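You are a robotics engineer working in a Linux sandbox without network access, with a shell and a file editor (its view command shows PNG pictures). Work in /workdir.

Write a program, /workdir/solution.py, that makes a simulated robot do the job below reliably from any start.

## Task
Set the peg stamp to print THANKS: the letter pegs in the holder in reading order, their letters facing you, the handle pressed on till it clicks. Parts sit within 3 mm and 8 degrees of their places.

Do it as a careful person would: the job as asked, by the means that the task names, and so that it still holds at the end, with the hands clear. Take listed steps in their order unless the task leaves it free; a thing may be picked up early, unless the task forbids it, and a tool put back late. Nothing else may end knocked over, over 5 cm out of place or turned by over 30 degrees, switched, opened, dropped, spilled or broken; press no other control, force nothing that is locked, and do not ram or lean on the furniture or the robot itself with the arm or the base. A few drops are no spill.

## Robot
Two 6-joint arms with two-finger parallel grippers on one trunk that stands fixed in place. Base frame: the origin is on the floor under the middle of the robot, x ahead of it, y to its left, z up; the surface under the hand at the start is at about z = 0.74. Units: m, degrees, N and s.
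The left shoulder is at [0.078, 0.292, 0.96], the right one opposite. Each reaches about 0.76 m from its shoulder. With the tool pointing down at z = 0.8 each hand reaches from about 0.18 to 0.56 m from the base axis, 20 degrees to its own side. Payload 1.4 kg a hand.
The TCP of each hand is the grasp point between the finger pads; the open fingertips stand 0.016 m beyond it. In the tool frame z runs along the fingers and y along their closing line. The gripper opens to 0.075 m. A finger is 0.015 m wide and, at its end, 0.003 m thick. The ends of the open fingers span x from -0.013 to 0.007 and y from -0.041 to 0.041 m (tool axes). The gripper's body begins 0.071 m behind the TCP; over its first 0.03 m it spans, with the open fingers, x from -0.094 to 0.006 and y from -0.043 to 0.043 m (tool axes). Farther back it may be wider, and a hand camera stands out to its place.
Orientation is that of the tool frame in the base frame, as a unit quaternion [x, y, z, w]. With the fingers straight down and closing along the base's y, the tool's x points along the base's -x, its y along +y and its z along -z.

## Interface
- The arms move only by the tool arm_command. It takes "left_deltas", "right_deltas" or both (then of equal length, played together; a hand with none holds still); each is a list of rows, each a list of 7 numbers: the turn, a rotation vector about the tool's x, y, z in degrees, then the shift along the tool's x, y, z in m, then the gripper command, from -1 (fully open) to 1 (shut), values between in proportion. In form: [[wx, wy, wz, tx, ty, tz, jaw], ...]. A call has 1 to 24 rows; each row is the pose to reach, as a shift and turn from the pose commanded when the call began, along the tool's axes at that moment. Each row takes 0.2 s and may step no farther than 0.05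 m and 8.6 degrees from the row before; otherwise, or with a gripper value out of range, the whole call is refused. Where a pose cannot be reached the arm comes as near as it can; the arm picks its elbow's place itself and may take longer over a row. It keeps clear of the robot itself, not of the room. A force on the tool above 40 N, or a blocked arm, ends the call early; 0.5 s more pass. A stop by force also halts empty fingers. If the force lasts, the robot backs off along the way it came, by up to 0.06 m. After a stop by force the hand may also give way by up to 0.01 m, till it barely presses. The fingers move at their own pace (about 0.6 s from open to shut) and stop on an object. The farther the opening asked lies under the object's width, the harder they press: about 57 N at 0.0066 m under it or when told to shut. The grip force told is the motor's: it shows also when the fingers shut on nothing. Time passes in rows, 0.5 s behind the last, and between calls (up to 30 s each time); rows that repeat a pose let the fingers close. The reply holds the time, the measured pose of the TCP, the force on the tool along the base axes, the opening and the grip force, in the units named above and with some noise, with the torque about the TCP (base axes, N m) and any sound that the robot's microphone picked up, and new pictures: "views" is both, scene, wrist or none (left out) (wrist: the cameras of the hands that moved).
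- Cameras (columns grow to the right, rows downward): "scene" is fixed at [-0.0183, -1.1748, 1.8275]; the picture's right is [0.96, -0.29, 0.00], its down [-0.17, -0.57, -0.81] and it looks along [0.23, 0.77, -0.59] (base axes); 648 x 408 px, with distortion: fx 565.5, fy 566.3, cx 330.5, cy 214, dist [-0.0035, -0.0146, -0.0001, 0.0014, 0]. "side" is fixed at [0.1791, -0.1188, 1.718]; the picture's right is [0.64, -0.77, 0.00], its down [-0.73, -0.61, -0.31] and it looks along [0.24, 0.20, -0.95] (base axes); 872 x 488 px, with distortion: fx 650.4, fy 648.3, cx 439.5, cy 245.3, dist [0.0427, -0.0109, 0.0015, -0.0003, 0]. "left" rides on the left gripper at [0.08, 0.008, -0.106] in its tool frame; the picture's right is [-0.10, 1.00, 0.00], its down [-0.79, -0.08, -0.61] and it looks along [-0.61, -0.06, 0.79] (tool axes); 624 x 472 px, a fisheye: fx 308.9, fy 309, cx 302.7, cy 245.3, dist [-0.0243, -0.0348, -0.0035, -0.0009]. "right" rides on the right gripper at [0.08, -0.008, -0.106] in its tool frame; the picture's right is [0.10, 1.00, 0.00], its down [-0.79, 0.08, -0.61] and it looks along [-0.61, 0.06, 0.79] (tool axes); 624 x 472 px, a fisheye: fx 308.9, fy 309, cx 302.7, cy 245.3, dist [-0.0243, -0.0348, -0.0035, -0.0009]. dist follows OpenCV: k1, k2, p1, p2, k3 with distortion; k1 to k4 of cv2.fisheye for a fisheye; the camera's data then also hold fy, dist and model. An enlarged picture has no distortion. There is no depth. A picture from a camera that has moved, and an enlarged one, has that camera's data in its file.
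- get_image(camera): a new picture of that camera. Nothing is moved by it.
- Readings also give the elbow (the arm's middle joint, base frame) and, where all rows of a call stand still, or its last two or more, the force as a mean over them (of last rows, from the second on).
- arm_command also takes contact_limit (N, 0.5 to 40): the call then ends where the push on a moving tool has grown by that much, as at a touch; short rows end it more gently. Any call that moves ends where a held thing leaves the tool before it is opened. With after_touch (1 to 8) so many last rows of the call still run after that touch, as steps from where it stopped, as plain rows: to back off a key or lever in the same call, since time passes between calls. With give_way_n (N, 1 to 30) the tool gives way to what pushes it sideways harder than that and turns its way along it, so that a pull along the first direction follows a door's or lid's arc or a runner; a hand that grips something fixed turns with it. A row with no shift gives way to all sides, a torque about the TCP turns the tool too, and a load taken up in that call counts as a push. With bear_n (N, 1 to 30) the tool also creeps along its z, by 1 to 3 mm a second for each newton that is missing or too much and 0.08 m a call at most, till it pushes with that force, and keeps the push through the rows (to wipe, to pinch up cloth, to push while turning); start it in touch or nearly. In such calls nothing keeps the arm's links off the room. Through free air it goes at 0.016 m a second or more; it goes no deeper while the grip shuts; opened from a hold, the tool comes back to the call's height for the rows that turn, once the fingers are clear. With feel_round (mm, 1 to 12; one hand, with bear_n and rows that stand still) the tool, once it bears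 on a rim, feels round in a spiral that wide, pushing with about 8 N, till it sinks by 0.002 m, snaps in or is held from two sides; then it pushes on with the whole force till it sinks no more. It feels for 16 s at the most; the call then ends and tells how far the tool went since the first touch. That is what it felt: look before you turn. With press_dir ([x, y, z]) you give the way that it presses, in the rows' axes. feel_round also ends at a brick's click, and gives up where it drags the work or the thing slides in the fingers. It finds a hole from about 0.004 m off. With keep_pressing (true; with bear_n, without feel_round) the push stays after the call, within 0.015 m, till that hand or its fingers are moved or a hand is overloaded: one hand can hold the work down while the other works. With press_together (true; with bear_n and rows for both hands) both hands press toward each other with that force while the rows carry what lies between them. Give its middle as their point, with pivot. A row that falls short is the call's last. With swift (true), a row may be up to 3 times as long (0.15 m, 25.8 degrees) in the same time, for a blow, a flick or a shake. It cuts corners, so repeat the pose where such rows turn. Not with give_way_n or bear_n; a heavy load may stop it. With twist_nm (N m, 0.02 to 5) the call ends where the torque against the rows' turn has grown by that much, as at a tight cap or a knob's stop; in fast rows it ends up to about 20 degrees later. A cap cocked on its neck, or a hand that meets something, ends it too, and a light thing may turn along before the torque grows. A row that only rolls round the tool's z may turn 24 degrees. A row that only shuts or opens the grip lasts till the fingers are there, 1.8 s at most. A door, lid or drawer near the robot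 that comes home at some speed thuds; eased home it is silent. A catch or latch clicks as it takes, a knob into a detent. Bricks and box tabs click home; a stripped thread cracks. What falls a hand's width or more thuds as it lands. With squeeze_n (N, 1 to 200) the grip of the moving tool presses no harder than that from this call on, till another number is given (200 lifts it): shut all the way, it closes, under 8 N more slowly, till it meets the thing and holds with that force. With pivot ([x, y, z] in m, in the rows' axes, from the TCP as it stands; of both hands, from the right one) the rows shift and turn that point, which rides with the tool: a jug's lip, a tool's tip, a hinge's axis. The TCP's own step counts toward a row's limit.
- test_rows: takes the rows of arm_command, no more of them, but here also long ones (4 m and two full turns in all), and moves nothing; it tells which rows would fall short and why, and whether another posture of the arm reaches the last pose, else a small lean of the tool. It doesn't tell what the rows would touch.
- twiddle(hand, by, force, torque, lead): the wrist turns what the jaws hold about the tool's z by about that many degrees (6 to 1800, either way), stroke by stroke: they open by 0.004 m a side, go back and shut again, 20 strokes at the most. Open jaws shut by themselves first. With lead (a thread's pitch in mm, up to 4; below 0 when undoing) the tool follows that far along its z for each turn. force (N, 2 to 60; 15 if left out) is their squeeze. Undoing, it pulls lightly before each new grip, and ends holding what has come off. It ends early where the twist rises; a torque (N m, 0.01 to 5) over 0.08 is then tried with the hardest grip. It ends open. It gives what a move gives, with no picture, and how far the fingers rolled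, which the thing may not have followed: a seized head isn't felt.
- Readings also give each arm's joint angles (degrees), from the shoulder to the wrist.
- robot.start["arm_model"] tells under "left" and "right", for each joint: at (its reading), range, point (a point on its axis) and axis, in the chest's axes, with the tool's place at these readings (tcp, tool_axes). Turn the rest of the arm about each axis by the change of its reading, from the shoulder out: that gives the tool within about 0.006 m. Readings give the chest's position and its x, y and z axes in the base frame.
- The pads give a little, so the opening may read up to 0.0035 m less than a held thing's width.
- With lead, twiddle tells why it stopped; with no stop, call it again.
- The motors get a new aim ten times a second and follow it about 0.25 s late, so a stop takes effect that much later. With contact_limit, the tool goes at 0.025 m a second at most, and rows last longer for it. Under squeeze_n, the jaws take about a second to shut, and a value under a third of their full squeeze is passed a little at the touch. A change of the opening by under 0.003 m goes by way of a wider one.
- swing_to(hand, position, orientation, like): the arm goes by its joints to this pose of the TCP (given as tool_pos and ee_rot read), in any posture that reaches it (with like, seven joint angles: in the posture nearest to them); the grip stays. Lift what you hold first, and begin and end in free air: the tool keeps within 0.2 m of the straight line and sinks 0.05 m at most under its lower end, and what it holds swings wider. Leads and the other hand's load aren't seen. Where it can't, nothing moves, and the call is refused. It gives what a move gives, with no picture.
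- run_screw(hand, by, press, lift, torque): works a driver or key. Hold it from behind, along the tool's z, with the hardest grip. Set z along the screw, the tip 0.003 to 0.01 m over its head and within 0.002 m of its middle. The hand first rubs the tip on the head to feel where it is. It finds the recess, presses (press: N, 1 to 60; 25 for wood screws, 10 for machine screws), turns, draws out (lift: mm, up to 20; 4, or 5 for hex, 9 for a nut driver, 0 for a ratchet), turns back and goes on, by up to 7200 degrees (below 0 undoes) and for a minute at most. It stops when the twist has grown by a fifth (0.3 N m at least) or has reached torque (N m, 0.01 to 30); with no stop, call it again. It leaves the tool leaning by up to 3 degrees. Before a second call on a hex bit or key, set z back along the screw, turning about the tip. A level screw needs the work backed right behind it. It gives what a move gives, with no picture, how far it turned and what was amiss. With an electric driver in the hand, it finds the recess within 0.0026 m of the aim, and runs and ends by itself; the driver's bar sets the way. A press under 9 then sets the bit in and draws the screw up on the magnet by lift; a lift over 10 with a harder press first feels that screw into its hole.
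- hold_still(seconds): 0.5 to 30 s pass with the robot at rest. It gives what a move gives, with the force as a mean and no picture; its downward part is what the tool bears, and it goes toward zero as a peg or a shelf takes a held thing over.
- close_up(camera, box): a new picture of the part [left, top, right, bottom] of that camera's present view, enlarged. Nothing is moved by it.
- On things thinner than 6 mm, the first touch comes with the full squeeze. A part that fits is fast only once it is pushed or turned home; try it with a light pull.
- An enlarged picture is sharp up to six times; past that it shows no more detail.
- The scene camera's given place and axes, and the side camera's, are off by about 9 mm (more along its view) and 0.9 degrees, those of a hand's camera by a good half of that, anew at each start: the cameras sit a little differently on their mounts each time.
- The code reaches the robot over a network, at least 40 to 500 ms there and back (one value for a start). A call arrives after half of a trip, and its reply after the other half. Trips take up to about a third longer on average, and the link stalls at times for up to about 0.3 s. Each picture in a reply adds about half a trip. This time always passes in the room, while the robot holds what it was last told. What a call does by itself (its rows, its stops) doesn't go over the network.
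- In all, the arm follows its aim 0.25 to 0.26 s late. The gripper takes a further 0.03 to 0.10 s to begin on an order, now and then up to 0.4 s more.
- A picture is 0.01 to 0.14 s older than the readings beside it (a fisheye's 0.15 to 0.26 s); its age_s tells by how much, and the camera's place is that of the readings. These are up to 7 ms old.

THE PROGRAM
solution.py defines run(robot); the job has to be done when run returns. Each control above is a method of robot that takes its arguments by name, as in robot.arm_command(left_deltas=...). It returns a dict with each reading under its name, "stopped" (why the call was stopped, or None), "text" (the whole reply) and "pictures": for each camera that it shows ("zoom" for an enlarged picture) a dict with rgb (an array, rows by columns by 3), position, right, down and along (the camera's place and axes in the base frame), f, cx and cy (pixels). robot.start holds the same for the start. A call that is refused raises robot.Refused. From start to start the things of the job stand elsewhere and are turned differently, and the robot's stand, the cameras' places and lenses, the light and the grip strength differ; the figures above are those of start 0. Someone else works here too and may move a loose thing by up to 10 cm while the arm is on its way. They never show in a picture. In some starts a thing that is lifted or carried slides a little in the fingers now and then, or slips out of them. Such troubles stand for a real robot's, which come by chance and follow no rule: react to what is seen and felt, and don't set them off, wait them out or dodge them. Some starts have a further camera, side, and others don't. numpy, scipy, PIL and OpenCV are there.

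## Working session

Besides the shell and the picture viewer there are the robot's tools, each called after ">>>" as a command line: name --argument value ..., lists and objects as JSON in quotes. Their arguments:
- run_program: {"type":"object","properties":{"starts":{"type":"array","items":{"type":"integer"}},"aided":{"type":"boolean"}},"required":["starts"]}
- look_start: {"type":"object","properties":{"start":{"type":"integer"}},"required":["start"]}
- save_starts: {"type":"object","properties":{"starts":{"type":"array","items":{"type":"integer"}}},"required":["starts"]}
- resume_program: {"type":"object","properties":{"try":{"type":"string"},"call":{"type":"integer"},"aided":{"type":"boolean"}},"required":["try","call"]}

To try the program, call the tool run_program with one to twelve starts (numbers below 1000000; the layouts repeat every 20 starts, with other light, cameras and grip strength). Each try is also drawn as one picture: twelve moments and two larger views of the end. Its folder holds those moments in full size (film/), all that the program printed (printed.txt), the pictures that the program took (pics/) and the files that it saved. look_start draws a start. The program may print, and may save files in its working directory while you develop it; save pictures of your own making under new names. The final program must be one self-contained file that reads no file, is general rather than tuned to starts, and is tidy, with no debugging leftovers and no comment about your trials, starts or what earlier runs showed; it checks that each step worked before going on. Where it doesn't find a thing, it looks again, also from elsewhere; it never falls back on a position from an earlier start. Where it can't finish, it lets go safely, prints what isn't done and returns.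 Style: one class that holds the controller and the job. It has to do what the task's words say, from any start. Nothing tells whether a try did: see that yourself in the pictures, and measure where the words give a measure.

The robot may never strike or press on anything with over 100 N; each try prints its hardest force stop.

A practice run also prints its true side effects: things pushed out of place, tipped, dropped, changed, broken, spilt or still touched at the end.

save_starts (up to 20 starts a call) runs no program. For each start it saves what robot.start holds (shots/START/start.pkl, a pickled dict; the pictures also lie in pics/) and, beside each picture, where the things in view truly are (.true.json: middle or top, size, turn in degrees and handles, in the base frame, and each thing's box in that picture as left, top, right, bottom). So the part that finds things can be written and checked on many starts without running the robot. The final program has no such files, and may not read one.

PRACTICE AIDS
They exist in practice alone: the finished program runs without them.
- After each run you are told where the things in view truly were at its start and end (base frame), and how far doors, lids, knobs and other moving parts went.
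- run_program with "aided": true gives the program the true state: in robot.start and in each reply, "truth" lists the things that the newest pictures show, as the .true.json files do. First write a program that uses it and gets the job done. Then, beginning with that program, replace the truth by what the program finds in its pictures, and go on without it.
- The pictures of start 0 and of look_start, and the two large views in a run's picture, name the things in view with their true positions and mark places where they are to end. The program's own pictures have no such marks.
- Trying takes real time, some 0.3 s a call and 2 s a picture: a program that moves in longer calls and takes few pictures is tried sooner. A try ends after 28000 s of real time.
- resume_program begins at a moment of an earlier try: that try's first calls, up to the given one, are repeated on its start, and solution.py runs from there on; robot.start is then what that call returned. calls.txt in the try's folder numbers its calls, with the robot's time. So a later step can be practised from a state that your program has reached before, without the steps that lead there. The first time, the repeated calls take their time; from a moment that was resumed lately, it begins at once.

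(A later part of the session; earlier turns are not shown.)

```bash
cd /workdir && cat p/a_geometry.py p/b_shapes.py
```

```text
"""Sets the peg stamp to THANKS and presses its handle on.

Both wrist cameras first look at the holder from several sides, which gives the arms' joint and camera errors
and shows where everything lies. Each part is then measured by fitting its outline to enlarged pictures, moved
in as few grasps as reach and room allow, steered into its place by sight, and checked there.
"""
import contextlib
import functools
import itertools
from types import SimpleNamespace

import cv2
import numpy as np
from scipy import ndimage
from scipy.optimize import least_squares
from scipy.spatial import ConvexHull
from scipy.spatial.transform import Rotation
from scipy.special import expit

MM = 1e-3
DEG = np.pi / 180
TABLE = 0.74
UP = np.array([0.0, 0.0, 1.0])
WORD = "THANKS"


# ---------------------------------------------------------------- poses (4 x 4 matrices, also stacked)

def norm(v):
    return np.linalg.norm(v, axis=-1)


def unit(v):
    return v / (norm(v)[..., None] + 1e-12)


def shift(x, y=None, z=None):
    v = np.asarray(x, float) if y is None else np.stack(np.broadcast_arrays(x, y, z), -1)
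    pose = np.tile(np.eye(4), v.shape[:-1] + (1, 1))
    pose[..., :3, 3] = v
    return pose


def turn(axis, angle):
    angle = np.asarray(angle, float)
    i, j = (axis + 1) % 3, (axis + 2) % 3
    pose = np.tile(np.eye(4), angle.shape + (1, 1))
    pose[..., i, i] = pose[..., j, j] = np.cos(angle)
    pose[..., j, i], pose[..., i, j] = np.sin(angle), -np.sin(angle)
    return pose


def screw(x):
    """The pose with rotation vector x[:3] and shift x[3:]."""
    x = np.asarray(x, float)
    pose = shift(x[..., 3:])
    pose[..., :3, :3] = Rotation.from_rotvec(x[..., :3].reshape(-1, 3)).as_matrix().reshape(x.shape[:-1] + (3, 3))
    return pose


def unscrew(pose):
    turns = Rotation.from_matrix(pose[..., :3, :3].reshape(-1, 3, 3)).as_rotvec()
    return np.concatenate([turns.reshape(pose.shape[:-2] + (3,)), pose[..., :3, 3]], -1)


def inverse(pose):
    back = np.zeros_like(pose)
    back[..., :3, :3] = np.swapaxes(pose[..., :3, :3], -1, -2)
    back[..., :3, 3:] = -back[..., :3, :3] @ pose[..., :3, 3:]
    back[..., 3, 3] = 1
    return back


def place(pose, points):
    """Points (n x 3) given in the frame of a pose, in the frame around it."""
    return points @ np.swapaxes(pose[..., :3, :3], -1, -2) + pose[..., None, :3, 3]


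def apart(a, b):
    """Distance and angle between two poses."""
    step = unscrew(inverse(a) @ b)
    return norm(step[..., 3:]), norm(step[..., :3])


def between(a, b, count=40):
    """The straight way from one pose to another."""
    return a @ screw(np.linspace(0, 1, count)[:, None] * unscrew(inverse(a) @ b))


def grid(*axes):
    return np.array(list(itertools.product(*axes)), float)


def spread(degrees, millimetres):
    """Covariance of a screw from the standard deviations of its turn and shift."""
    return np.diag(np.r_[np.ones(3) * degrees * DEG, np.ones(3) * millimetres * MM] ** 2)


def spread_along(pose, direction, millimetres):
    """Covariance of a pose's screw for a shift along a direction of the frame around it."""
    step = np.r_[0, 0, 0, millimetres * MM * unit(direction) @ pose[:3, :3]]
    return np.outer(step, step)


# ---------------------------------------------------------------- the arms

SIDES = {"left": 1.0, "right": -1.0}
JOINT_LOW = np.array([-148, -88, 24, -88, 2, -118]) * DEG
JOINT_HIGH = np.array([173, 118, 175, 88, 178, 118]) * DEG
JOINT_LAG = np.array([0.14, 0.4, 0.25, 0.18, 0.24, 0.22]) * DEG
JOINT_PLAY = np.array([0.1, 0.04, 0.04, 0.04, 0.04, 0.04]) * DEG
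LINK_MASSES = [(1, 1.4, [0, 0, 0.13]), (2, 1.0, [0.12, 0, 0.05]), (3, 0.45, [0, 0, -0.05]),
               (4, 0.35, [0, 0, 0]), (5, 0.6, [0, 0, -0.08])]
DOWN = np.diag([-1.0, 1.0, -1.0, 1.0])
WRIST_TO_TOOL = shift(-0.044, 0, -0.1663) @ DOWN
WIDEST = 75 * MM

# An arm's errors: six joint offsets, six sags per N m, and the screw of its camera's mount.
ERROR_MEAN = np.r_[np.zeros(6), np.array([0, 0.07, -0.13, 0.55, 0.45, 0]) * DEG, np.zeros(6)]
ERROR_SPREAD = np.r_[np.array([1.5, 1.5, 1.5, 3, 3, 3, 0.01, 0.1, 0.1, 0.3, 0.3, 0.01, 0.5, 0.5, 0.5]) * DEG,
                     np.array([5, 5, 10]) * MM]


def links(side, q):
    """The frames of the six links, and that of the tool."""
    base = shift(0.06, 0.3 * side, 0.96) @ turn(2, -side * q[..., 0])
    upper = base @ shift(0.02, 0, 0) @ turn(1, q[..., 1])
    fore = upper @ shift(0, 0, 0.264) @ turn(1, q[..., 2] - np.pi / 2)
    knuckle = fore @ shift(0.245, 0, 0.06) @ turn(1, q[..., 3] - np.pi / 2)
    wrist = knuckle @ shift(0, 0, -0.074) @ turn(0, side * (q[..., 4] - np.pi / 2))
    hand = wrist @ turn(2, side * q[..., 5])
    return base, upper, fore, knuckle, wrist, hand, hand @ WRIST_TO_TOOL


def solve(side, tool):
    """Joint angles for a pose of the tool; out of reach, the elbow comes out stretched and beyond its limit."""
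    hand = tool @ inverse(WRIST_TO_TOOL)
    wrist = hand[..., :3, 3] - [0.06, 0.3 * side, 0.96]
    yaw = np.arctan2(wrist[..., 1], wrist[..., 0])
    axes = turn(2, -yaw) @ hand
    pitch = np.arctan2(axes[..., 0, 2], axes[..., 2, 2])
    lean = -np.arcsin(np.clip(axes[..., 1, 2], -1, 1))
    roll = np.arctan2(axes[..., 1, 0], axes[..., 1, 1])
    out = np.hypot(wrist[..., 0], wrist[..., 1]) - 0.02 + 0.074 * np.sin(pitch)
    high = wrist[..., 2] + 0.074 * np.cos(pitch)
    upper, fore = 0.264, np.hypot(0.245, 0.06)
    cosine = (out ** 2 + high ** 2 - upper ** 2 - fore ** 2) / (2 * upper * fore)
    bend = np.arccos(np.clip(cosine, -1, 1))
    shoulder = np.arctan2(out, high) - np.arctan2(fore * np.sin(bend), upper + fore * np.cos(bend))
    elbow = bend + np.arctan2(0.06, 0.245)
    q = [-side * yaw, shoulder, elbow, pitch - shoulder - elbow + np.pi, side * lean + np.pi / 2, side * roll]
    return np.stack(q, -1)


def joint_errors(side, q, errors):
    """What the joints truly stand beyond their readings: offsets and the sag under the links' weight."""
    frames = links(side, q)
    torques = []
    for joint, (axis, sign) in enumerate(zip((2, 1, 1, 1, 0, 2), (-side, 1, 1, 1, side, side))):
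        moment = sum(mass * (frames[link][..., :3, :] @ np.r_[middle, 1] - frames[joint][..., :3, 3])
                     for link, mass, middle in LINK_MASSES if link >= joint)
        torques.append(sign * (np.cross(moment, -9.81 * UP) * frames[joint][..., :3, axis]).sum(-1))
    return errors[:6] + errors[6:12] * np.stack(torques, -1)


def pointing(yaw, pitch, roll):
    """The tool pointing down, leaned ahead by pitch towards yaw and rolled about itself (degrees)."""
    return turn(2, yaw * DEG) @ turn(1, -pitch * DEG) @ turn(2, roll * DEG) @ DOWN


# ---------------------------------------------------------------- shapes (given in mm, kept in m)

def barrel(profile):
    """Corners of a turned body from (height, radius) pairs."""
    return np.array([[radius * np.cos(a), radius * np.sin(a), z]
                     for z, radius in profile for a in np.arange(16) * np.pi / 8])


def stack_planes(pieces):
    """The planes of convex pieces as one array, short lists filled up with their last plane."""
    most = max(map(len, pieces))
    return np.array([np.r_[planes, np.repeat(planes[-1:], most - len(planes), 0)] for planes in pieces])


def edge_samples(a, b, normal, other, rounding, step):
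    """Rows of point, tangent, the normals of both faces, edge radius and weight."""
    count = max(1, round(norm(b - a) / step))
    return [np.r_[(a + (b - a) * (k + 0.5) / count) * MM, unit(b - a), normal, other, rounding * MM,
                  norm(b - a) / count / step] for k in range(count)]


def make_shape(colour, pieces, step, marks=(), spots=(), covers="", blur=0.12):
    """A body of convex pieces (corners, edge radius), with printed lines (a, b, normal) and coloured spots.

    covers names the colours of things that may hide some of it before they are known; blur is how far
    shadows may shift its edges.
    """
    planes, edges = [], []
    for corners, rounding in pieces:
        hull = ConvexHull(corners)
        faces = hull.equations
        planes.append(faces[np.unique(faces.round(5), axis=0, return_index=True)[1]] * [1, 1, 1, MM])
        for face, k in itertools.product(range(len(faces)), range(3)):
            beside = hull.neighbors[face, k]
            if beside > face and faces[face, :3] @ faces[beside, :3] < 0.99999:
                a, b = corners[np.delete(hull.simplices[face], k)]
                edges += edge_samples(a, b, faces[face, :3], faces[beside, :3], rounding, step)
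    planes, edges = stack_planes(planes), np.array(edges)
    for near, far in ((6, 9), (9, 6)):
        probes = edges[:, :3] + 0.1 * MM * (edges[:, near:near + 3] - 0.3 * edges[:, far:far + 3])
        edges = edges[~((planes[..., :3] @ probes.T + planes[..., 3:]).max(1) < 0).any(0)]
    for a, b, normal in marks:
        edges = np.r_[edges, edge_samples(np.array(a), np.array(b), normal, normal, 0, step)]
    corners = np.concatenate([corners for corners, _ in pieces]) * MM
    boxes = np.array([[c.min(0), c.max(0)] for c, _ in pieces]) * MM
    return SimpleNamespace(colour=colour, planes=planes, edges=edges, corners=corners, boxes=boxes, covers=covers,
                           spots=[(name, points * MM) for name, points in spots], blur=blur * MM)


def holder_shape():
    """The holder in its cradle: origin on the table, the row of sockets along y, the label facing -x."""
    pieces = [(grid([-13.35, 13.35], [-79, 79], [7.6, 28]), 1.2), (grid([-18.95, 18.95], [-84.55, 84.55], [0.15, 3.75]), 0.5)]
    for end in (-1, 1):
        pieces.append((grid([-18.95, 18.95], [end * 79.8, end * 84.55], [0.15, 16.2]), 0.5))
        pieces.append((grid([-11.95, 11.95], [end * 83, end * 106.5], [0.15, 3.8]), 0.5))
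        pieces += [(grid([side * 14.1, side * 18.95], [end * 45, end * 84.55], [0.15, 16.2]), 0.5) for side in (-1, 1)]
    label = [(-13.5, -25.1, 17.5), (-13.5, 25.1, 17.5), (-13.5, 25.1, 26.1), (-13.5, -25.1, 26.1)]
    return make_shape("holder", pieces, 2.5, [(label[k - 1], label[k], (-1, 0, 0)) for k in range(4)],
                      covers="wood knob")


def board_shape(length, width, height):
    """A rack or the handle's rest: origin on the table, long along y."""
    return make_shape("brown", [(grid([-width / 2, width / 2], [-length / 2, length / 2], [0, height]), 0.8)], 5,
                      spots=[("brown", grid([-width / 3, width / 3], np.linspace(-0.45, 0.45, 6) * length, [height]))])


def grasps_at(point, pad, width, play, spins, leans, cost=0.0, frame=np.eye(4)):
    """Grasps that put a spot of the pads on a point, spun about the frame's z and leaned about the closing line."""
    return [SimpleNamespace(pose=shift(np.array(point) * MM) @ frame @ pointing(spin, lean, 0) @ shift(np.array(pad) * -MM),
                            width=width * MM, opening=(width + play) * MM, cost=cost + min(abs(lean) / 60, 1) ** 2,
                            spare=False) for spin in spins for lean in leans]


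def spare_grasps(shape, grasps):
    """Those grasps whose open fingers clear the shape, marked as only good for getting it out of a tight place."""
    spares, body = [], keep_out(np.eye(4), *shape.boxes)
    for grasp in grasps:
        balls = hand_balls(grasp.opening)
        if clearance(place(grasp.pose, balls[:, :3]), balls[:, 3], [body]) > 2 * MM:
            spares.append(SimpleNamespace(**{**vars(grasp), "spare": True}))
    return spares


def peg_shape(letter):
    """A peg: origin in the middle of its coloured body, the dark foot below, the side letter facing -x."""
    shape = make_shape(letter, [(grid([-8, 8], [-8, 8], [-18, 18]), 0.7)], 1.5,
                       spots=[(letter, grid([-5, 5], [-5, 5], [-15, -7.5, 0, 7.5, 15]))], blur=0.18)
    shape.skin = np.r_[grid([-8, 0, 8], [-8, 0, 8], [-18, -6, 6, 18]), grid([-5.5, 5.5], [-5.5, 5.5], [-24])] * MM
    shape.boxes[0, 0, 2] = -24 * MM
    shape.rests = [UP, UP, UP, *np.eye(3), *-np.eye(3)]
    shape.sign = SimpleNamespace(colour=letter, size=18 * MM, heights=(12 * MM, 30 * MM), at=np.zeros(3),
                                 halo=barrel([(-14, 15), (0, 15), (14, 15)])[::2] * MM)
    shape.seats = shift(0, (50 - 20 * WORD.index(letter)) * MM, 30 * MM)[None]
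    shape.hover, shape.mouth, shape.entered, shape.release = np.array([52, 21, 13.5, 10]) * MM
    shape.grasps = []
    for spins, cost in (((-90, 90), 0), ((0, 180), 0.5)):
        shape.grasps += grasps_at([0, 0, 14], [0, 0, 10], 16, 12, spins, range(-30, 31, 10), cost)
        shape.grasps += grasps_at([0, 0, 9], [1, 0, 13], 16, 12, spins, (-54, -48, -42, -36, 40, 48, 56, 64, 90), cost)
    spares, spins = [], range(0, 360, 90)
    for z, (play, cost) in itertools.product((-10, 0, 11), ((12, 1), (6, 2))):
        spares += grasps_at([0, 0, z], [0, 0, 13], 16, play, spins, range(-180, 180, 15), cost)
    for spin in spins:
        spares += grasps_at([0, 0, 12], [0, 0, 13], 16, 16, (spin - 20, spin + 20), range(-60, 61, 6), 3)
        spares += grasps_at([0, 0, -3], [0, 0, 14], 42, 10, [0], range(-180, 180, 15), 3, turn(2, spin * DEG) @ turn(0, np.pi / 2))
    shape.spares = spare_grasps(shape, spares)
    return shape


def handle_shape():
    """The handle: origin between the soles of its legs, the bar along y, the knob up, the pins down."""
    pieces = [(grid([-10.8, 10.8], [-79, 79], [21, 30.5]), 1.1),
              (barrel([(30, 9.5), (50.3, 8.7)]), 0),
              (barrel([(50.3, 8.7), (61.3, 15), (70.8, 14.5), (73.2, 12), (74.5, 8)]), 0)]
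    pieces += [(grid([-11, 11], [end * 62.2, end * 78.2], [0, 22]), 0.8) for end in (-1, 1)]
    wood = np.r_[grid([-8, 8], np.linspace(-75, 75, 7), [27]), grid([-8, 8], [-70, 70], [3, 13])]
    knob = np.r_[grid([-8, 8], [-8, 8], [66]), grid([0], [0], [42, 52, 72])]
    shape = make_shape("wood knob", pieces, 2.5, spots=[("wood", wood), ("knob", knob)], blur=0.35)
    shape.skin = np.r_[grid([-11, 11], np.linspace(-79, 79, 15), [22, 31.1]), grid([-11, 11], [-78, -62, 62, 78], [0, 11]),
                       grid([0], [-70, 70], [-11]), barrel([(62.7, 14.8), (73, 13)])[::2]] * MM
    shape.boxes = np.r_[shape.boxes, [[[-2.5 * MM, y - 2.5 * MM, -11 * MM], [2.5 * MM, y + 2.5 * MM, 0]] for y in (-0.07, 0.07)]]
    shape.rests = [unit(np.array([side, 0, 0.06])) for side in (-1, 1)]
    shape.sign = SimpleNamespace(colour="knob", size=28 * MM, heights=(18 * MM, 45 * MM, 85 * MM), at=64 * MM * UP,
                                 halo=barrel([(64, 24)]) * MM)
    shape.seats = shift(0, 0, 28 * MM) @ turn(2, np.array([0, np.pi]))
    shape.hover, shape.mouth, shape.entered, shape.release = np.array([45, 15, 6, 0]) * MM
    shape.grasps = grasps_at([0, 0, 66.5], [-1, 0, 7], 29.4, 16, (-20, 0, 20, 160, 180, 200), range(-135, 136, 15))
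    shape.grasps += grasps_at([0, 0, 66.5], [-1, 0, 7], 29.4, 16, (-120, -90, -60, 60, 90, 120), range(-30, 31, 15))
    leans = range(-180, 180, 15)
    spares = grasps_at([0, 0, 66], [0, 0, 11], 29.4, 12, range(0, 360, 15), range(-135, 136, 15), 2)
    for end in (-1, 1):
        spares += grasps_at([0, end * 70.2, 9], [0, 0, 11], 16, 12, (0, 180), leans, 1.5)
        for y in (end * 28, end * 42):
            spares += grasps_at([0, y, 25.7], [0, 0, 11], 10, 14, (-90, 90), leans, 1, turn(1, np.pi / 2))
            spares += grasps_at([0, y, 25.7], [0, 0, 11], 21.6, 12, (-90, 90), leans, 1)
    shape.spares = spare_grasps(shape, spares)
    return shape


# Cuts through a finger, in the tool's frame: z, front x, back x, inner y, outer y at the front and the back.
FINGER = np.array([[16, 6.7, -3, 0, 2.55, 1], [13.5, 7, -7.35, 0, 3, 2.2], [-12, 7, -25.9, 0, 7.55, 6],
                   [-35, 7, -51.7, 2.6, 17.2, 14], [-58, 7, -92, 2.6, 28, 22]])


def gripper_shape(opening):
    """The fingers and the plate behind them, as the hand's camera sees them."""
    cuts = [np.array([[front, inner, z], [front, outer, z], [back, inner, z], [back, thin, z]])
            for z, front, back, inner, outer, thin in FINGER]
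    pieces = [((np.r_[a, b] + [0, opening / 2 / MM, 0]) * [1, side, 1], 0)
              for a, b in zip(cuts, cuts[1:]) for side in (-1, 1)]
    shape = make_shape("black", pieces + [(grid([-96, 8], [-68, 68], [-95, -55]), 0)], 2)
    shape.edges = shape.edges[shape.edges[:, 2] > -34.5 * MM]
    return shape


@functools.cache
def hand_balls(opening):
    """Balls (x, y, z, radius) that fill the fingers, the gripper's body and its camera."""
    balls = []
    for z in (14.5, 10, 5, -1, -8, -16, -25, -35, -46):
        _, front, back, inner, outer, _ = [np.interp(-z, -FINGER[:, 0], column) for column in FINGER.T]
        radius = (outer - inner) / 2
        for x in np.linspace(back + radius, front - radius, 2 + int((front - back) / (5 + 2 * radius))):
            balls += [[x, side * (opening / 2 / MM + inner + radius), z, radius] for side in (-1, 1)]
    half = max(46, 30 + opening / 2 / MM) - 12
    balls += [[x, y, z, 16] for x, y, z in grid(np.linspace(-84, -4, 5), np.linspace(-half, half, 5), [-68])]
    balls += [[x, y, -86, 14] for x, y in grid([-84, -44, -4], [-half, 0, half])]
    balls += [[-44, 0, -120, 34], [10, 0, -125, 12], [35, 0, -125, 12], [60, 0, -125, 14]]
    balls += [[87, side * 9, -116, 20] for side in (-1, 1)]
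    return np.array(balls) * MM


def keep_out(pose, *boxes):
    """A thing that is only kept clear of, from the lowest and highest corners of its boxes."""
    return SimpleNamespace(pose=pose, shape=SimpleNamespace(boxes=np.array(boxes, float)))


def clearance(points, radii, things, far=0.03):
    """The least gap, up to far, between balls (points: ... x n x 3) and the boxes of the things."""
    flat = points.reshape(-1, 3)
    radii = np.broadcast_to(radii, points.shape[:-1]).ravel()
    gaps = np.full(len(flat), float(far))
    for thing in things:
        boxes = thing.shape.boxes
        bounds = place(thing.pose, grid(*np.c_[boxes[:, 0].min(0), boxes[:, 1].max(0)]))
        near = np.arange(len(flat))
        for axis in (2, 1, 0):
            reach = np.ptp(bounds[:, axis]) / 2 + far + radii[near]
            near = near[np.abs(flat[near, axis] - bounds[:, axis].mean()) < reach]
        local = place(inverse(thing.pose), flat[near])
        for low, high in boxes:
            beyond = np.maximum(low - local, local - high)
            gap = norm(np.maximum(beyond, 0)) + np.minimum(beyond.max(-1), 0) - radii[near]
            gaps[near] = np.minimum(gaps[near], gap)
    return gaps.reshape(points.shape[:-1]).min(-1)


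# Balls on the wrist and the forearm: link, x, y, z, radius.
ARM_BALLS = [(4, 0, 0, 0, 0.04), (4, 0.05, 0, 0, 0.036), (4, -0.05, 0, 0, 0.036), (3, 0, 0, 0, 0.045),
             (2, 0.18, 0, 0.06, 0.04), (2, 0.11, 0, 0.06, 0.04)]
UPPER_ARM = keep_out(np.eye(4), [[-0.036, -0.036, -0.09], [0.036, 0.036, 0.24]])
HOLDER = holder_shape()
BOARDS = [board_shape(160, 56, 20), board_shape(176, 44, 18)]
PARTS = {**{letter: peg_shape(letter) for letter in WORD}, "handle": handle_shape()}


def resting(shape, pose):
    """The pose laid flat on the table if it is nearly so, else None."""
    up = max((pose[:3, :3] @ rest for rest in shape.rests), key=lambda v: v[2])
    flat = pose.copy()
    flat[:3, :3] = Rotation.from_rotvec(np.cross(up, UP)).as_matrix() @ pose[:3, :3]
    sink = place(flat, shape.skin)[:, 2].min() - TABLE
    return shift(0, 0, -sink) @ flat if up[2] > np.cos(5 * DEG) and -9 * MM < sink < 4.5 * MM else None
```

```bash
cd /workdir && cat p/c_vision.py
```

```text
# ---------------------------------------------------------------- pictures

# Hue, its tolerance, least and most saturation, least and most brightness: logarithms against the table's white.
COLOURS = {
    "T": (28, 15, 0.24, 0.72, -1.6, 1), "H": (-80, 10, 0.33, 3, -1.8, 1), "A": (-137, 22, 0.28, 3, -1.8, 1),
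    "N": (130, 22, 0.25, 3, -1.8, 1), "K": (-46, 12, 0.4, 3, -1.1, 1), "S": (66, 16, 0.29, 3, -1.4, 1),
    "knob": (18, 16, 0.6, 3, -3, 0), "wood": (-54, 13, 0.2, 0.65, -1.2, 1), "brown": (-35, 17, 0.22, 0.9, -2.2, -0.4),
    "holder": (65, 55, 0.05, 0.42, -3, -0.45), "black": (0, 999, -1, 0.3, -4, -0.85),
    "rubber": (12, 14, 0.6, 3, -4, -0.7), "table": (0, 999, -1, 0.12, -0.45, 1),
}
FISHEYE_EDGE = 1.03
EXACT = spread(0.01, 0.01)


def project(lens, points):
    """Pixels of points given in the camera's frame."""
    x, y, z = np.moveaxis(points, -1, 0)
    if lens.dist is None:
        scale = 1 / np.maximum(z, 1e-3)
    else:
        radius = np.hypot(x, y) + 1e-12
        angle = np.minimum(np.arctan2(radius, z), 1.3)
        scale = angle * np.polyval(np.r_[lens.dist[::-1], 1], angle ** 2) / radius
    return np.stack([lens.cx + lens.f * scale * x, lens.cy + lens.fy * scale * y], -1)


def sample(image, uv):
    """The image's values at these pixels."""
    flat = uv.reshape(-1, 2).astype(np.float32)
    padded = np.resize(flat, (len(flat) // 1024 + 1, 1024, 2))
    values = cv2.remap(image, padded, None, cv2.INTER_LINEAR, borderMode=cv2.BORDER_REPLICATE)
    return values.reshape((-1,) + image.shape[2:])[:len(flat)].reshape(uv.shape[:-1] + image.shape[2:])


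def framed(lens, points, uv):
    """Whether points (camera frame) at these pixels lie within the picture."""
    inside = (np.abs(uv - lens.size / 2) < lens.size / 2 - 4).all(-1)
    return inside & (points[..., 2] > np.cos(FISHEYE_EDGE) * norm(points))


def likeness(rgb, names):
    """From 0 to 1, how well colours (as shares of the table's white) fit one of the named ones."""
    logs = np.log(rgb)
    red, blue = logs[..., 0] - logs[..., 1], logs[..., 2] - logs[..., 1]
    hue, saturation = np.degrees(np.arctan2(blue, red)), np.hypot(red, blue)
    light = logs[..., 1] + np.maximum(np.maximum(red, blue), 0)
    best = 0
    for name in names.split():
        middle, tolerance, pale, rich, dark, bright = COLOURS[name]
        fits = expit((tolerance - np.abs((hue - middle + 180) % 360 - 180)) / 2.5)
        fits *= expit((saturation - pale) / 0.025) * expit((rich - saturation) / 0.03)
        best = np.maximum(best, fits * expit((light - dark) / 0.08) * expit((bright - light) / 0.08))
    return best


def table_white(rgb):
    """The colour of the lit table, from colours most of which are the table's; its tint from those not clipped."""
    light = rgb.mean(1)
    plain = rgb[(light > np.percentile(light, 35)) & (rgb.max(1) <= max(250, np.percentile(rgb.max(1), 42)))]
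    return np.median(plain / plain.mean(1, keepdims=True), 0) * np.percentile(light, 80)


def blocked(planes, eye, points, far=1.0, grow=0.0):
    """Whether the way from the eye to each point, drawn out to far times its length, meets a convex piece."""
    height = (planes[..., :3] @ eye + planes[..., 3] - grow)[..., None]
    slope = planes[..., :3] @ (points - eye).T
    entering = slope < 0
    reached = -height / np.where(entering, np.minimum(slope, -1e-12), np.maximum(slope, 1e-12))
    return (np.where(entering, reached, 0).max(1) < np.where(entering, far, np.minimum(reached, far)).min(1)).any(0)


def hidden(view, points, things):
    """Whether the gripper or one of the things stands between the camera and points in the base frame."""
    covered = np.zeros(len(points), bool)
    for thing in [*view.screens, *things]:
        local = place(inverse(thing.pose), np.r_[view.pose[None, :3, 3], points])
        bounds = thing.shape.corners
        middle, radius = bounds.mean(0), norm(np.ptp(bounds, axis=0))
        near = norm(np.cross(unit(local[1:] - local[0]), middle - local[0])) < radius
        covered[near] |= blocked(thing.shape.planes, local[0], local[1:][near], grow=1.5 * MM)
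    return covered


def clear_mask(view):
    """Where, in a fisheye picture at a quarter of its size, the gripper does not cover the room."""
    angles = grid(np.arange(-1.1, 1.1, 0.008), np.arange(-0.85, 0.85, 0.008))
    rays = np.c_[unit(angles) * np.sin(norm(angles))[:, None], np.cos(norm(angles))]
    uv = project(view, rays)
    free = framed(view, rays, uv) & ~hidden(view, place(view.pose, rays), [])
    mask = np.zeros(view.size[::-1] // 4, np.uint8)
    mask[tuple((uv[free, ::-1] // 4).astype(int).T)] = 1
    return cv2.erode(mask, np.ones((3, 3))).astype(np.float32)


def colours_at(view, points):
    """The colours at points of the base frame in a fisheye picture, and whether it shows them."""
    uv = project(view, place(inverse(view.pose), points))
    return sample(view.image, uv), sample(view.clear, uv / 4 - 0.4)


def vote(views, colour, points, unseen=0.0):
    """How well points have a colour in all the pictures that show them."""
    total, count = 0.3 * unseen, 0.3
    for view in views:
        rgb, shown = colours_at(view, points)
        total, count = total + shown * likeness(rgb, colour), count + shown
    return total / count


def presence(views, shape, poses, unseen=0.0):
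    """How well the pictures show the shape's colours where they would be at these poses."""
    return np.mean([vote(views, colour, place(poses, spots), unseen).mean(-1) for colour, spots in shape.spots], 0)


def best_views(views, points, count):
    """The fisheye views that show these points most fully and nearest."""
    merit = [colours_at(view, points)[1].mean() ** 2 / norm(view.pose[:3, 3] - points.mean(0)) for view in views]
    return [views[k] for k in np.argsort(merit)[::-1][:count] if merit[k] > 0]


def agreement(views, points):
    """How alike the fine pattern at these points (... x n x 3) looks in the different pictures."""
    total = squares = count = 0
    for view in views:
        grey = np.log(view.image.mean(-1))
        pattern = np.clip(cv2.GaussianBlur(grey, (0, 0), 2) - cv2.GaussianBlur(grey, (0, 0), 7), -0.15, 0.15)
        uv = project(view, place(inverse(view.pose), points))
        shown = sample(cv2.erode(view.clear, np.ones((5, 5))), uv / 4 - 0.4) > 0.5
        values = sample(pattern, uv) * shown
        total, squares, count = total + values, squares + values ** 2, count + shown
    return (total ** 2 - squares).sum(-1) / ((squares * np.maximum(count - 1, 0)).sum(-1) + 2)


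def patches(views, colour, height, width, length, yaws, count):
    """The poses of the best rectangles of a colour at a height above the table."""
    cell = 4 * MM
    xs, ys = np.arange(0.12, 0.82, cell), np.arange(-0.56, 0.56, cell)
    points = np.stack(np.meshgrid(xs, ys, [TABLE + height], indexing="ij"), -1)[:, :, 0]
    votes = vote(views, colour, points).astype(np.float32)
    half = int(np.hypot(width, length) / 2 / cell) + 5
    offsets = np.stack(np.mgrid[-half:half + 1, -half:half + 1], -1) * cell
    scores = []
    for yaw in yaws:
        beyond = (np.abs(offsets @ turn(2, yaw)[:2, :2]) - [width / 2, length / 2]).max(-1)
        inner, rim = beyond < 0, np.abs(beyond - 12 * MM) < 6 * MM
        scores.append(cv2.filter2D(votes, -1, inner / inner.sum() - rim / rim.sum(), borderType=cv2.BORDER_CONSTANT))
    best, poses = np.max(scores, 0), []
    for _ in range(count):
        i, j = np.unravel_index(best.argmax(), best.shape)
        if best[i, j] > 0.08:
            poses.append(shift(points[i, j]) @ turn(2, yaws[np.array(scores)[:, i, j].argmax()]))
            best[(np.abs(place(inverse(poses[-1]), points)[..., :2]) < [width, length * 0.6 + 0.01]).all(-1)] = 0
    return poses


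def outline(shape, pose, view, things):
    """The shape's edges that a view shows: point, tangent, outward direction, whether on the rim, weight."""
    eye = (inverse(pose) @ view.pose)[:3, 3]
    edges = shape.edges
    sight = unit(eye - edges[:, :3])
    facing = (edges[:, 6:9] * sight).sum(1), (edges[:, 9:12] * sight).sum(1)
    bend = (edges[:, 6:9] * edges[:, 9:12]).sum(1)
    rim = facing[0] * facing[1] < 0
    keep = rim | (np.minimum(*facing) > 0.15) & ((bend < 0.5) | (bend > 0.99999))
    edges, sight, bend, rim = edges[keep], sight[keep], bend[keep, None], rim[keep]
    middle = edges[:, 6:9] + edges[:, 9:12]
    outward = unit(np.cross(edges[:, 3:6], sight))
    outward *= np.where((outward * middle).sum(1) < 0, -1, 1)[:, None]
    points = edges[:, :3] + edges[:, 12:13] * (np.where(rim[:, None], outward, unit(middle)) - middle / (1 + bend))
    local = place(inverse(view.pose) @ pose, points)
    keep = framed(view, local, project(view, local)) & ~hidden(view, place(pose, points), things)
    keep &= ~blocked(shape.planes, eye, edges[:, :3] + 0.1 * MM * unit(middle))
    rim &= ~blocked(shape.planes, eye, edges[:, :3] + MM * outward, far=9.0)
    return points[keep], edges[keep, 3:6], outward[keep], rim[keep], edges[keep, 13]


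def hunt(shape, pose, views, things, doubt, random):
    """A pose, drawn from around the given one, whose rim best borders the shape's colour."""
    for scale, depth in ((1.2, 5 * MM), (0.7, 3.5 * MM), (0.4, 2.5 * MM), (0.2, 1.5 * MM)):
        steps = scale * random.multivariate_normal(np.zeros(6), doubt, 400)
        poses, contrast = pose @ screw(steps), np.zeros(len(steps))
        for view in views:
            points, _, outward, rim, _ = outline(shape, pose, view, things)
            some = np.flatnonzero(rim)[::rim.sum() * len(views) // 120 + 1]
            for side in (-1, 1):
                uv = project(view, place(inverse(view.pose) @ poses, points[some] + side * depth * outward[some]))
                contrast -= side * likeness(sample(view.image, uv), shape.colour).sum(1)
        pose = pose @ screw(steps[np.argsort(-contrast)[:5]].mean(0))
    return pose


def match(shape, pose, view, things, reach):
    """For each edge point shown, the way in pixels to the picture's edge and its slopes by the shape's screw."""
    points, tangents, outward, rim, weights = outline(shape, pose, view, things)
    if reach > 1.6 * MM:
        points, tangents, outward, weights, rim = (a[rim] for a in (points, tangents, outward, weights, rim))
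    local = inverse(view.pose) @ pose
    uv = project(view, place(local, points))
    motion = np.stack([project(view, place(local, points + 1e-6 * axis)) - uv for axis in np.eye(3)], 1) / 1e-6
    along = unit((tangents[:, None] @ motion)[:, 0])
    across = along[:, ::-1] * [1, -1]
    across *= np.where(((outward[:, None] @ motion)[:, 0] * across).sum(1) < 0, -1, 1)[:, None]
    scale = view.f / norm(local[:3, 3])
    span = max(2.0, reach * scale)
    steps = np.arange(-int(span) - 5, int(span) + 6.0)
    lines = uv[:, None] + steps[:, None] * across[:, None]
    rgb = np.mean([sample(view.image, lines + k * along[:, None]) for k in (-1.2, 0, 1.2)], 0)
    like = likeness(rgb, shape.colour)
    change, rise = (norm(tone[:, 3:-1] - tone[:, 1:-3]) for tone in (np.sqrt(rgb), rgb ** 2.2))
    before, here, after = change[:, :-2], change[:, 1:-1], change[:, 2:]
    fall = np.clip(like[:, :-6] + like[:, 1:-5] - like[:, 5:-1] - like[:, 6:], 0, 2) / 2
    trust = np.where(rim[:, None], fall + (0.03 if reach > 1.6 * MM else 0.2), 0.5)
    quality = np.minimum(here / 0.12, 1 + here) * (here >= before) * (here > after) * trust
    best = np.arange(len(uv)), np.argmax(quality * np.exp(-0.5 * (steps[3:-3] / (0.6 * span)) ** 2), 1)
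    # Lenses blur light, not grey values: the edge lies where the light itself changes fastest.
    steepest = np.argmax(rise[:, 1:-1] * (np.abs(np.arange(here.shape[1]) - best[1][:, None]) <= 2), 1)
    before, here, after = (rise[best[0], steepest + k] for k in range(3))
    peak = (before - after) / np.minimum(before - 2 * here + after, -1e-9)
    slopes = (motion @ across[..., None])[..., 0]
    weights = weights * (1 - likeness(rgb[:, len(steps) // 2 - 2], shape.covers))
    return SimpleNamespace(way=steps[3:-3][steepest] + np.clip(peak / 2, -0.5, 0.5), span=span, rim=rim,
                           slopes=np.c_[np.cross(points, slopes), slopes], quality=np.minimum(quality[best], 1),
                           weights=weights, noise=max(0.5, shape.blur * scale), coloured=fall[best])


def fit(shape, pose, views, things, doubt, expected=None, slack=spread(0.25, 0.7), reaches=(5, 3, 1.5, 1, 0.7)):
    """The pose at which the shape's edges lie on those in the views.

    doubt is the covariance of the expected pose, slack that of each view's own error. The result tells the
    covariance that is left, the share of the rim that was found (score) and how much of the rim shows (seen).
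    """
    expected = pose if expected is None else expected
    count = len(views)
    prior = np.kron(np.eye(count + 1), np.linalg.inv(slack))
    prior[:6, :6] = np.linalg.inv(doubt)
    own = np.zeros((count, 6))
    for reach in reaches:
        matches = [match(shape, pose @ screw(x), view, things, reach * MM) for x, view in zip(own, views)]
        slopes = np.concatenate([np.kron(np.r_[1, pick], m.slopes) for pick, m in zip(np.eye(count), matches)])
        way, span, noise, quality, weights, rim, coloured = (
            np.concatenate([np.broadcast_to(getattr(m, name), m.way.shape) for m in matches])
            for name in ("way", "span", "noise", "quality", "weights", "rim", "coloured"))
        offset, step = np.r_[unscrew(inverse(expected) @ pose), own.ravel()], np.zeros(len(prior))
        for k in range(6):
            misses = (way - slopes @ step) / np.maximum(noise, 0.5 * span * 0.6 ** k)
            trust = 0.25 * quality * weights / (1 + misses ** 2) ** 2 / np.maximum(noise, 0.2 * span) ** 2
            information = slopes.T @ (slopes * trust[:, None]) + prior
            step = np.linalg.solve(information, slopes.T @ (trust * way) - prior @ offset)
        pose, own = pose @ screw(step[:6]), own + step[6:].reshape(-1, 6)
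    found = (np.abs(way - slopes @ step) < 2 * noise) & (quality > 0.15)
    seen = weights @ rim
    return SimpleNamespace(pose=pose, doubt=np.linalg.inv(information)[:6, :6], seen=seen,
                           score=weights @ (found & rim) / (seen + 3), coloured=weights @ (coloured * rim) / (seen + 3))


# The letters' strokes in mm, right and up from their middle.
STROKES = {
    "T": [[(-4, 4.5), (4, 4.5)], [(0, 4.5), (0, -4.6)]],
    "H": [[(-3.6, -4.6), (-3.6, 4.6)], [(3.6, -4.6), (3.6, 4.6)], [(-3.6, 0), (3.6, 0)]],
    "A": [[(-4.1, -4.6), (0, 4.8), (4.1, -4.6)], [(-2.7, -1.9), (2.7, -1.9)]],
    "N": [[(-3.6, -4.6), (-3.6, 4.6), (3.6, -4.6), (3.6, 4.6)]],
    "K": [[(-3.6, -4.6), (-3.6, 4.6)], [(3.4, 4.6), (-3.4, -1.2)], [(-1, 0.4), (4, -4.6)]],
    "S": [[(3.5, 3), (2.4, 4.3), (0, 4.6), (-2.7, 4.1), (-3.4, 2.5), (-2.5, 1), (2.6, -0.8), (3.7, -2.5), (2.8, -4.1),
           (0, -4.6), (-2.8, -4.2), (-3.9, -2.6)]],
}
PEG_TURNS = np.array([turn(2, k * np.pi / 2) @ turn(0, flip) for flip in (0, np.pi) for k in range(4)])


def letter_evidence(letter, pose, views, things):
    """For each of the eight ways to turn a peg into itself, how well the views show its two letters there."""
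    drawing = np.zeros((131, 131), np.float32)
    for stroke in STROKES[letter]:
        cv2.polylines(drawing, [np.int32(65 + 10 * np.array(stroke))], False, 1.0, 21)
    ink = cv2.GaussianBlur(drawing, (0, 0), 5)[::5, ::5].ravel()
    up, right = grid(*[np.linspace(-6.5, 6.5, 27)] * 2).T
    faces = [(np.c_[up + 0.2, -right, np.full(len(up), 18)], UP),
             (np.c_[np.full(len(up), -8), -right, up + 9.3], -np.eye(3)[0])]
    evidence = np.zeros(len(PEG_TURNS))
    for (k, turned), (points, normal), view in itertools.product(enumerate(pose @ PEG_TURNS), faces, views):
        facing = turned[:3, :3] @ normal @ unit(view.pose[:3, 3] - pose[:3, 3])
        if facing > 0.2:
            points = place(turned, points * MM)
            local = place(inverse(view.pose), points)
            uv = project(view, local)
            shown = framed(view, local, uv) & ~hidden(view, points, things)
            if shown.mean() > 0.5:
                rgb = sample(view.image, uv[shown])
                seen = np.clip(norm(np.log(rgb / np.median(rgb, 0))) / 0.7, 0, 1)
                alike = ink[shown] @ (2 * seen - ink[shown]) / (ink @ ink)
                evidence[k] += min(1, 2.5 * facing) * max(alike - 8 * normal[2] * likeness(rgb, "rubber").mean(), -1)
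    return evidence
```

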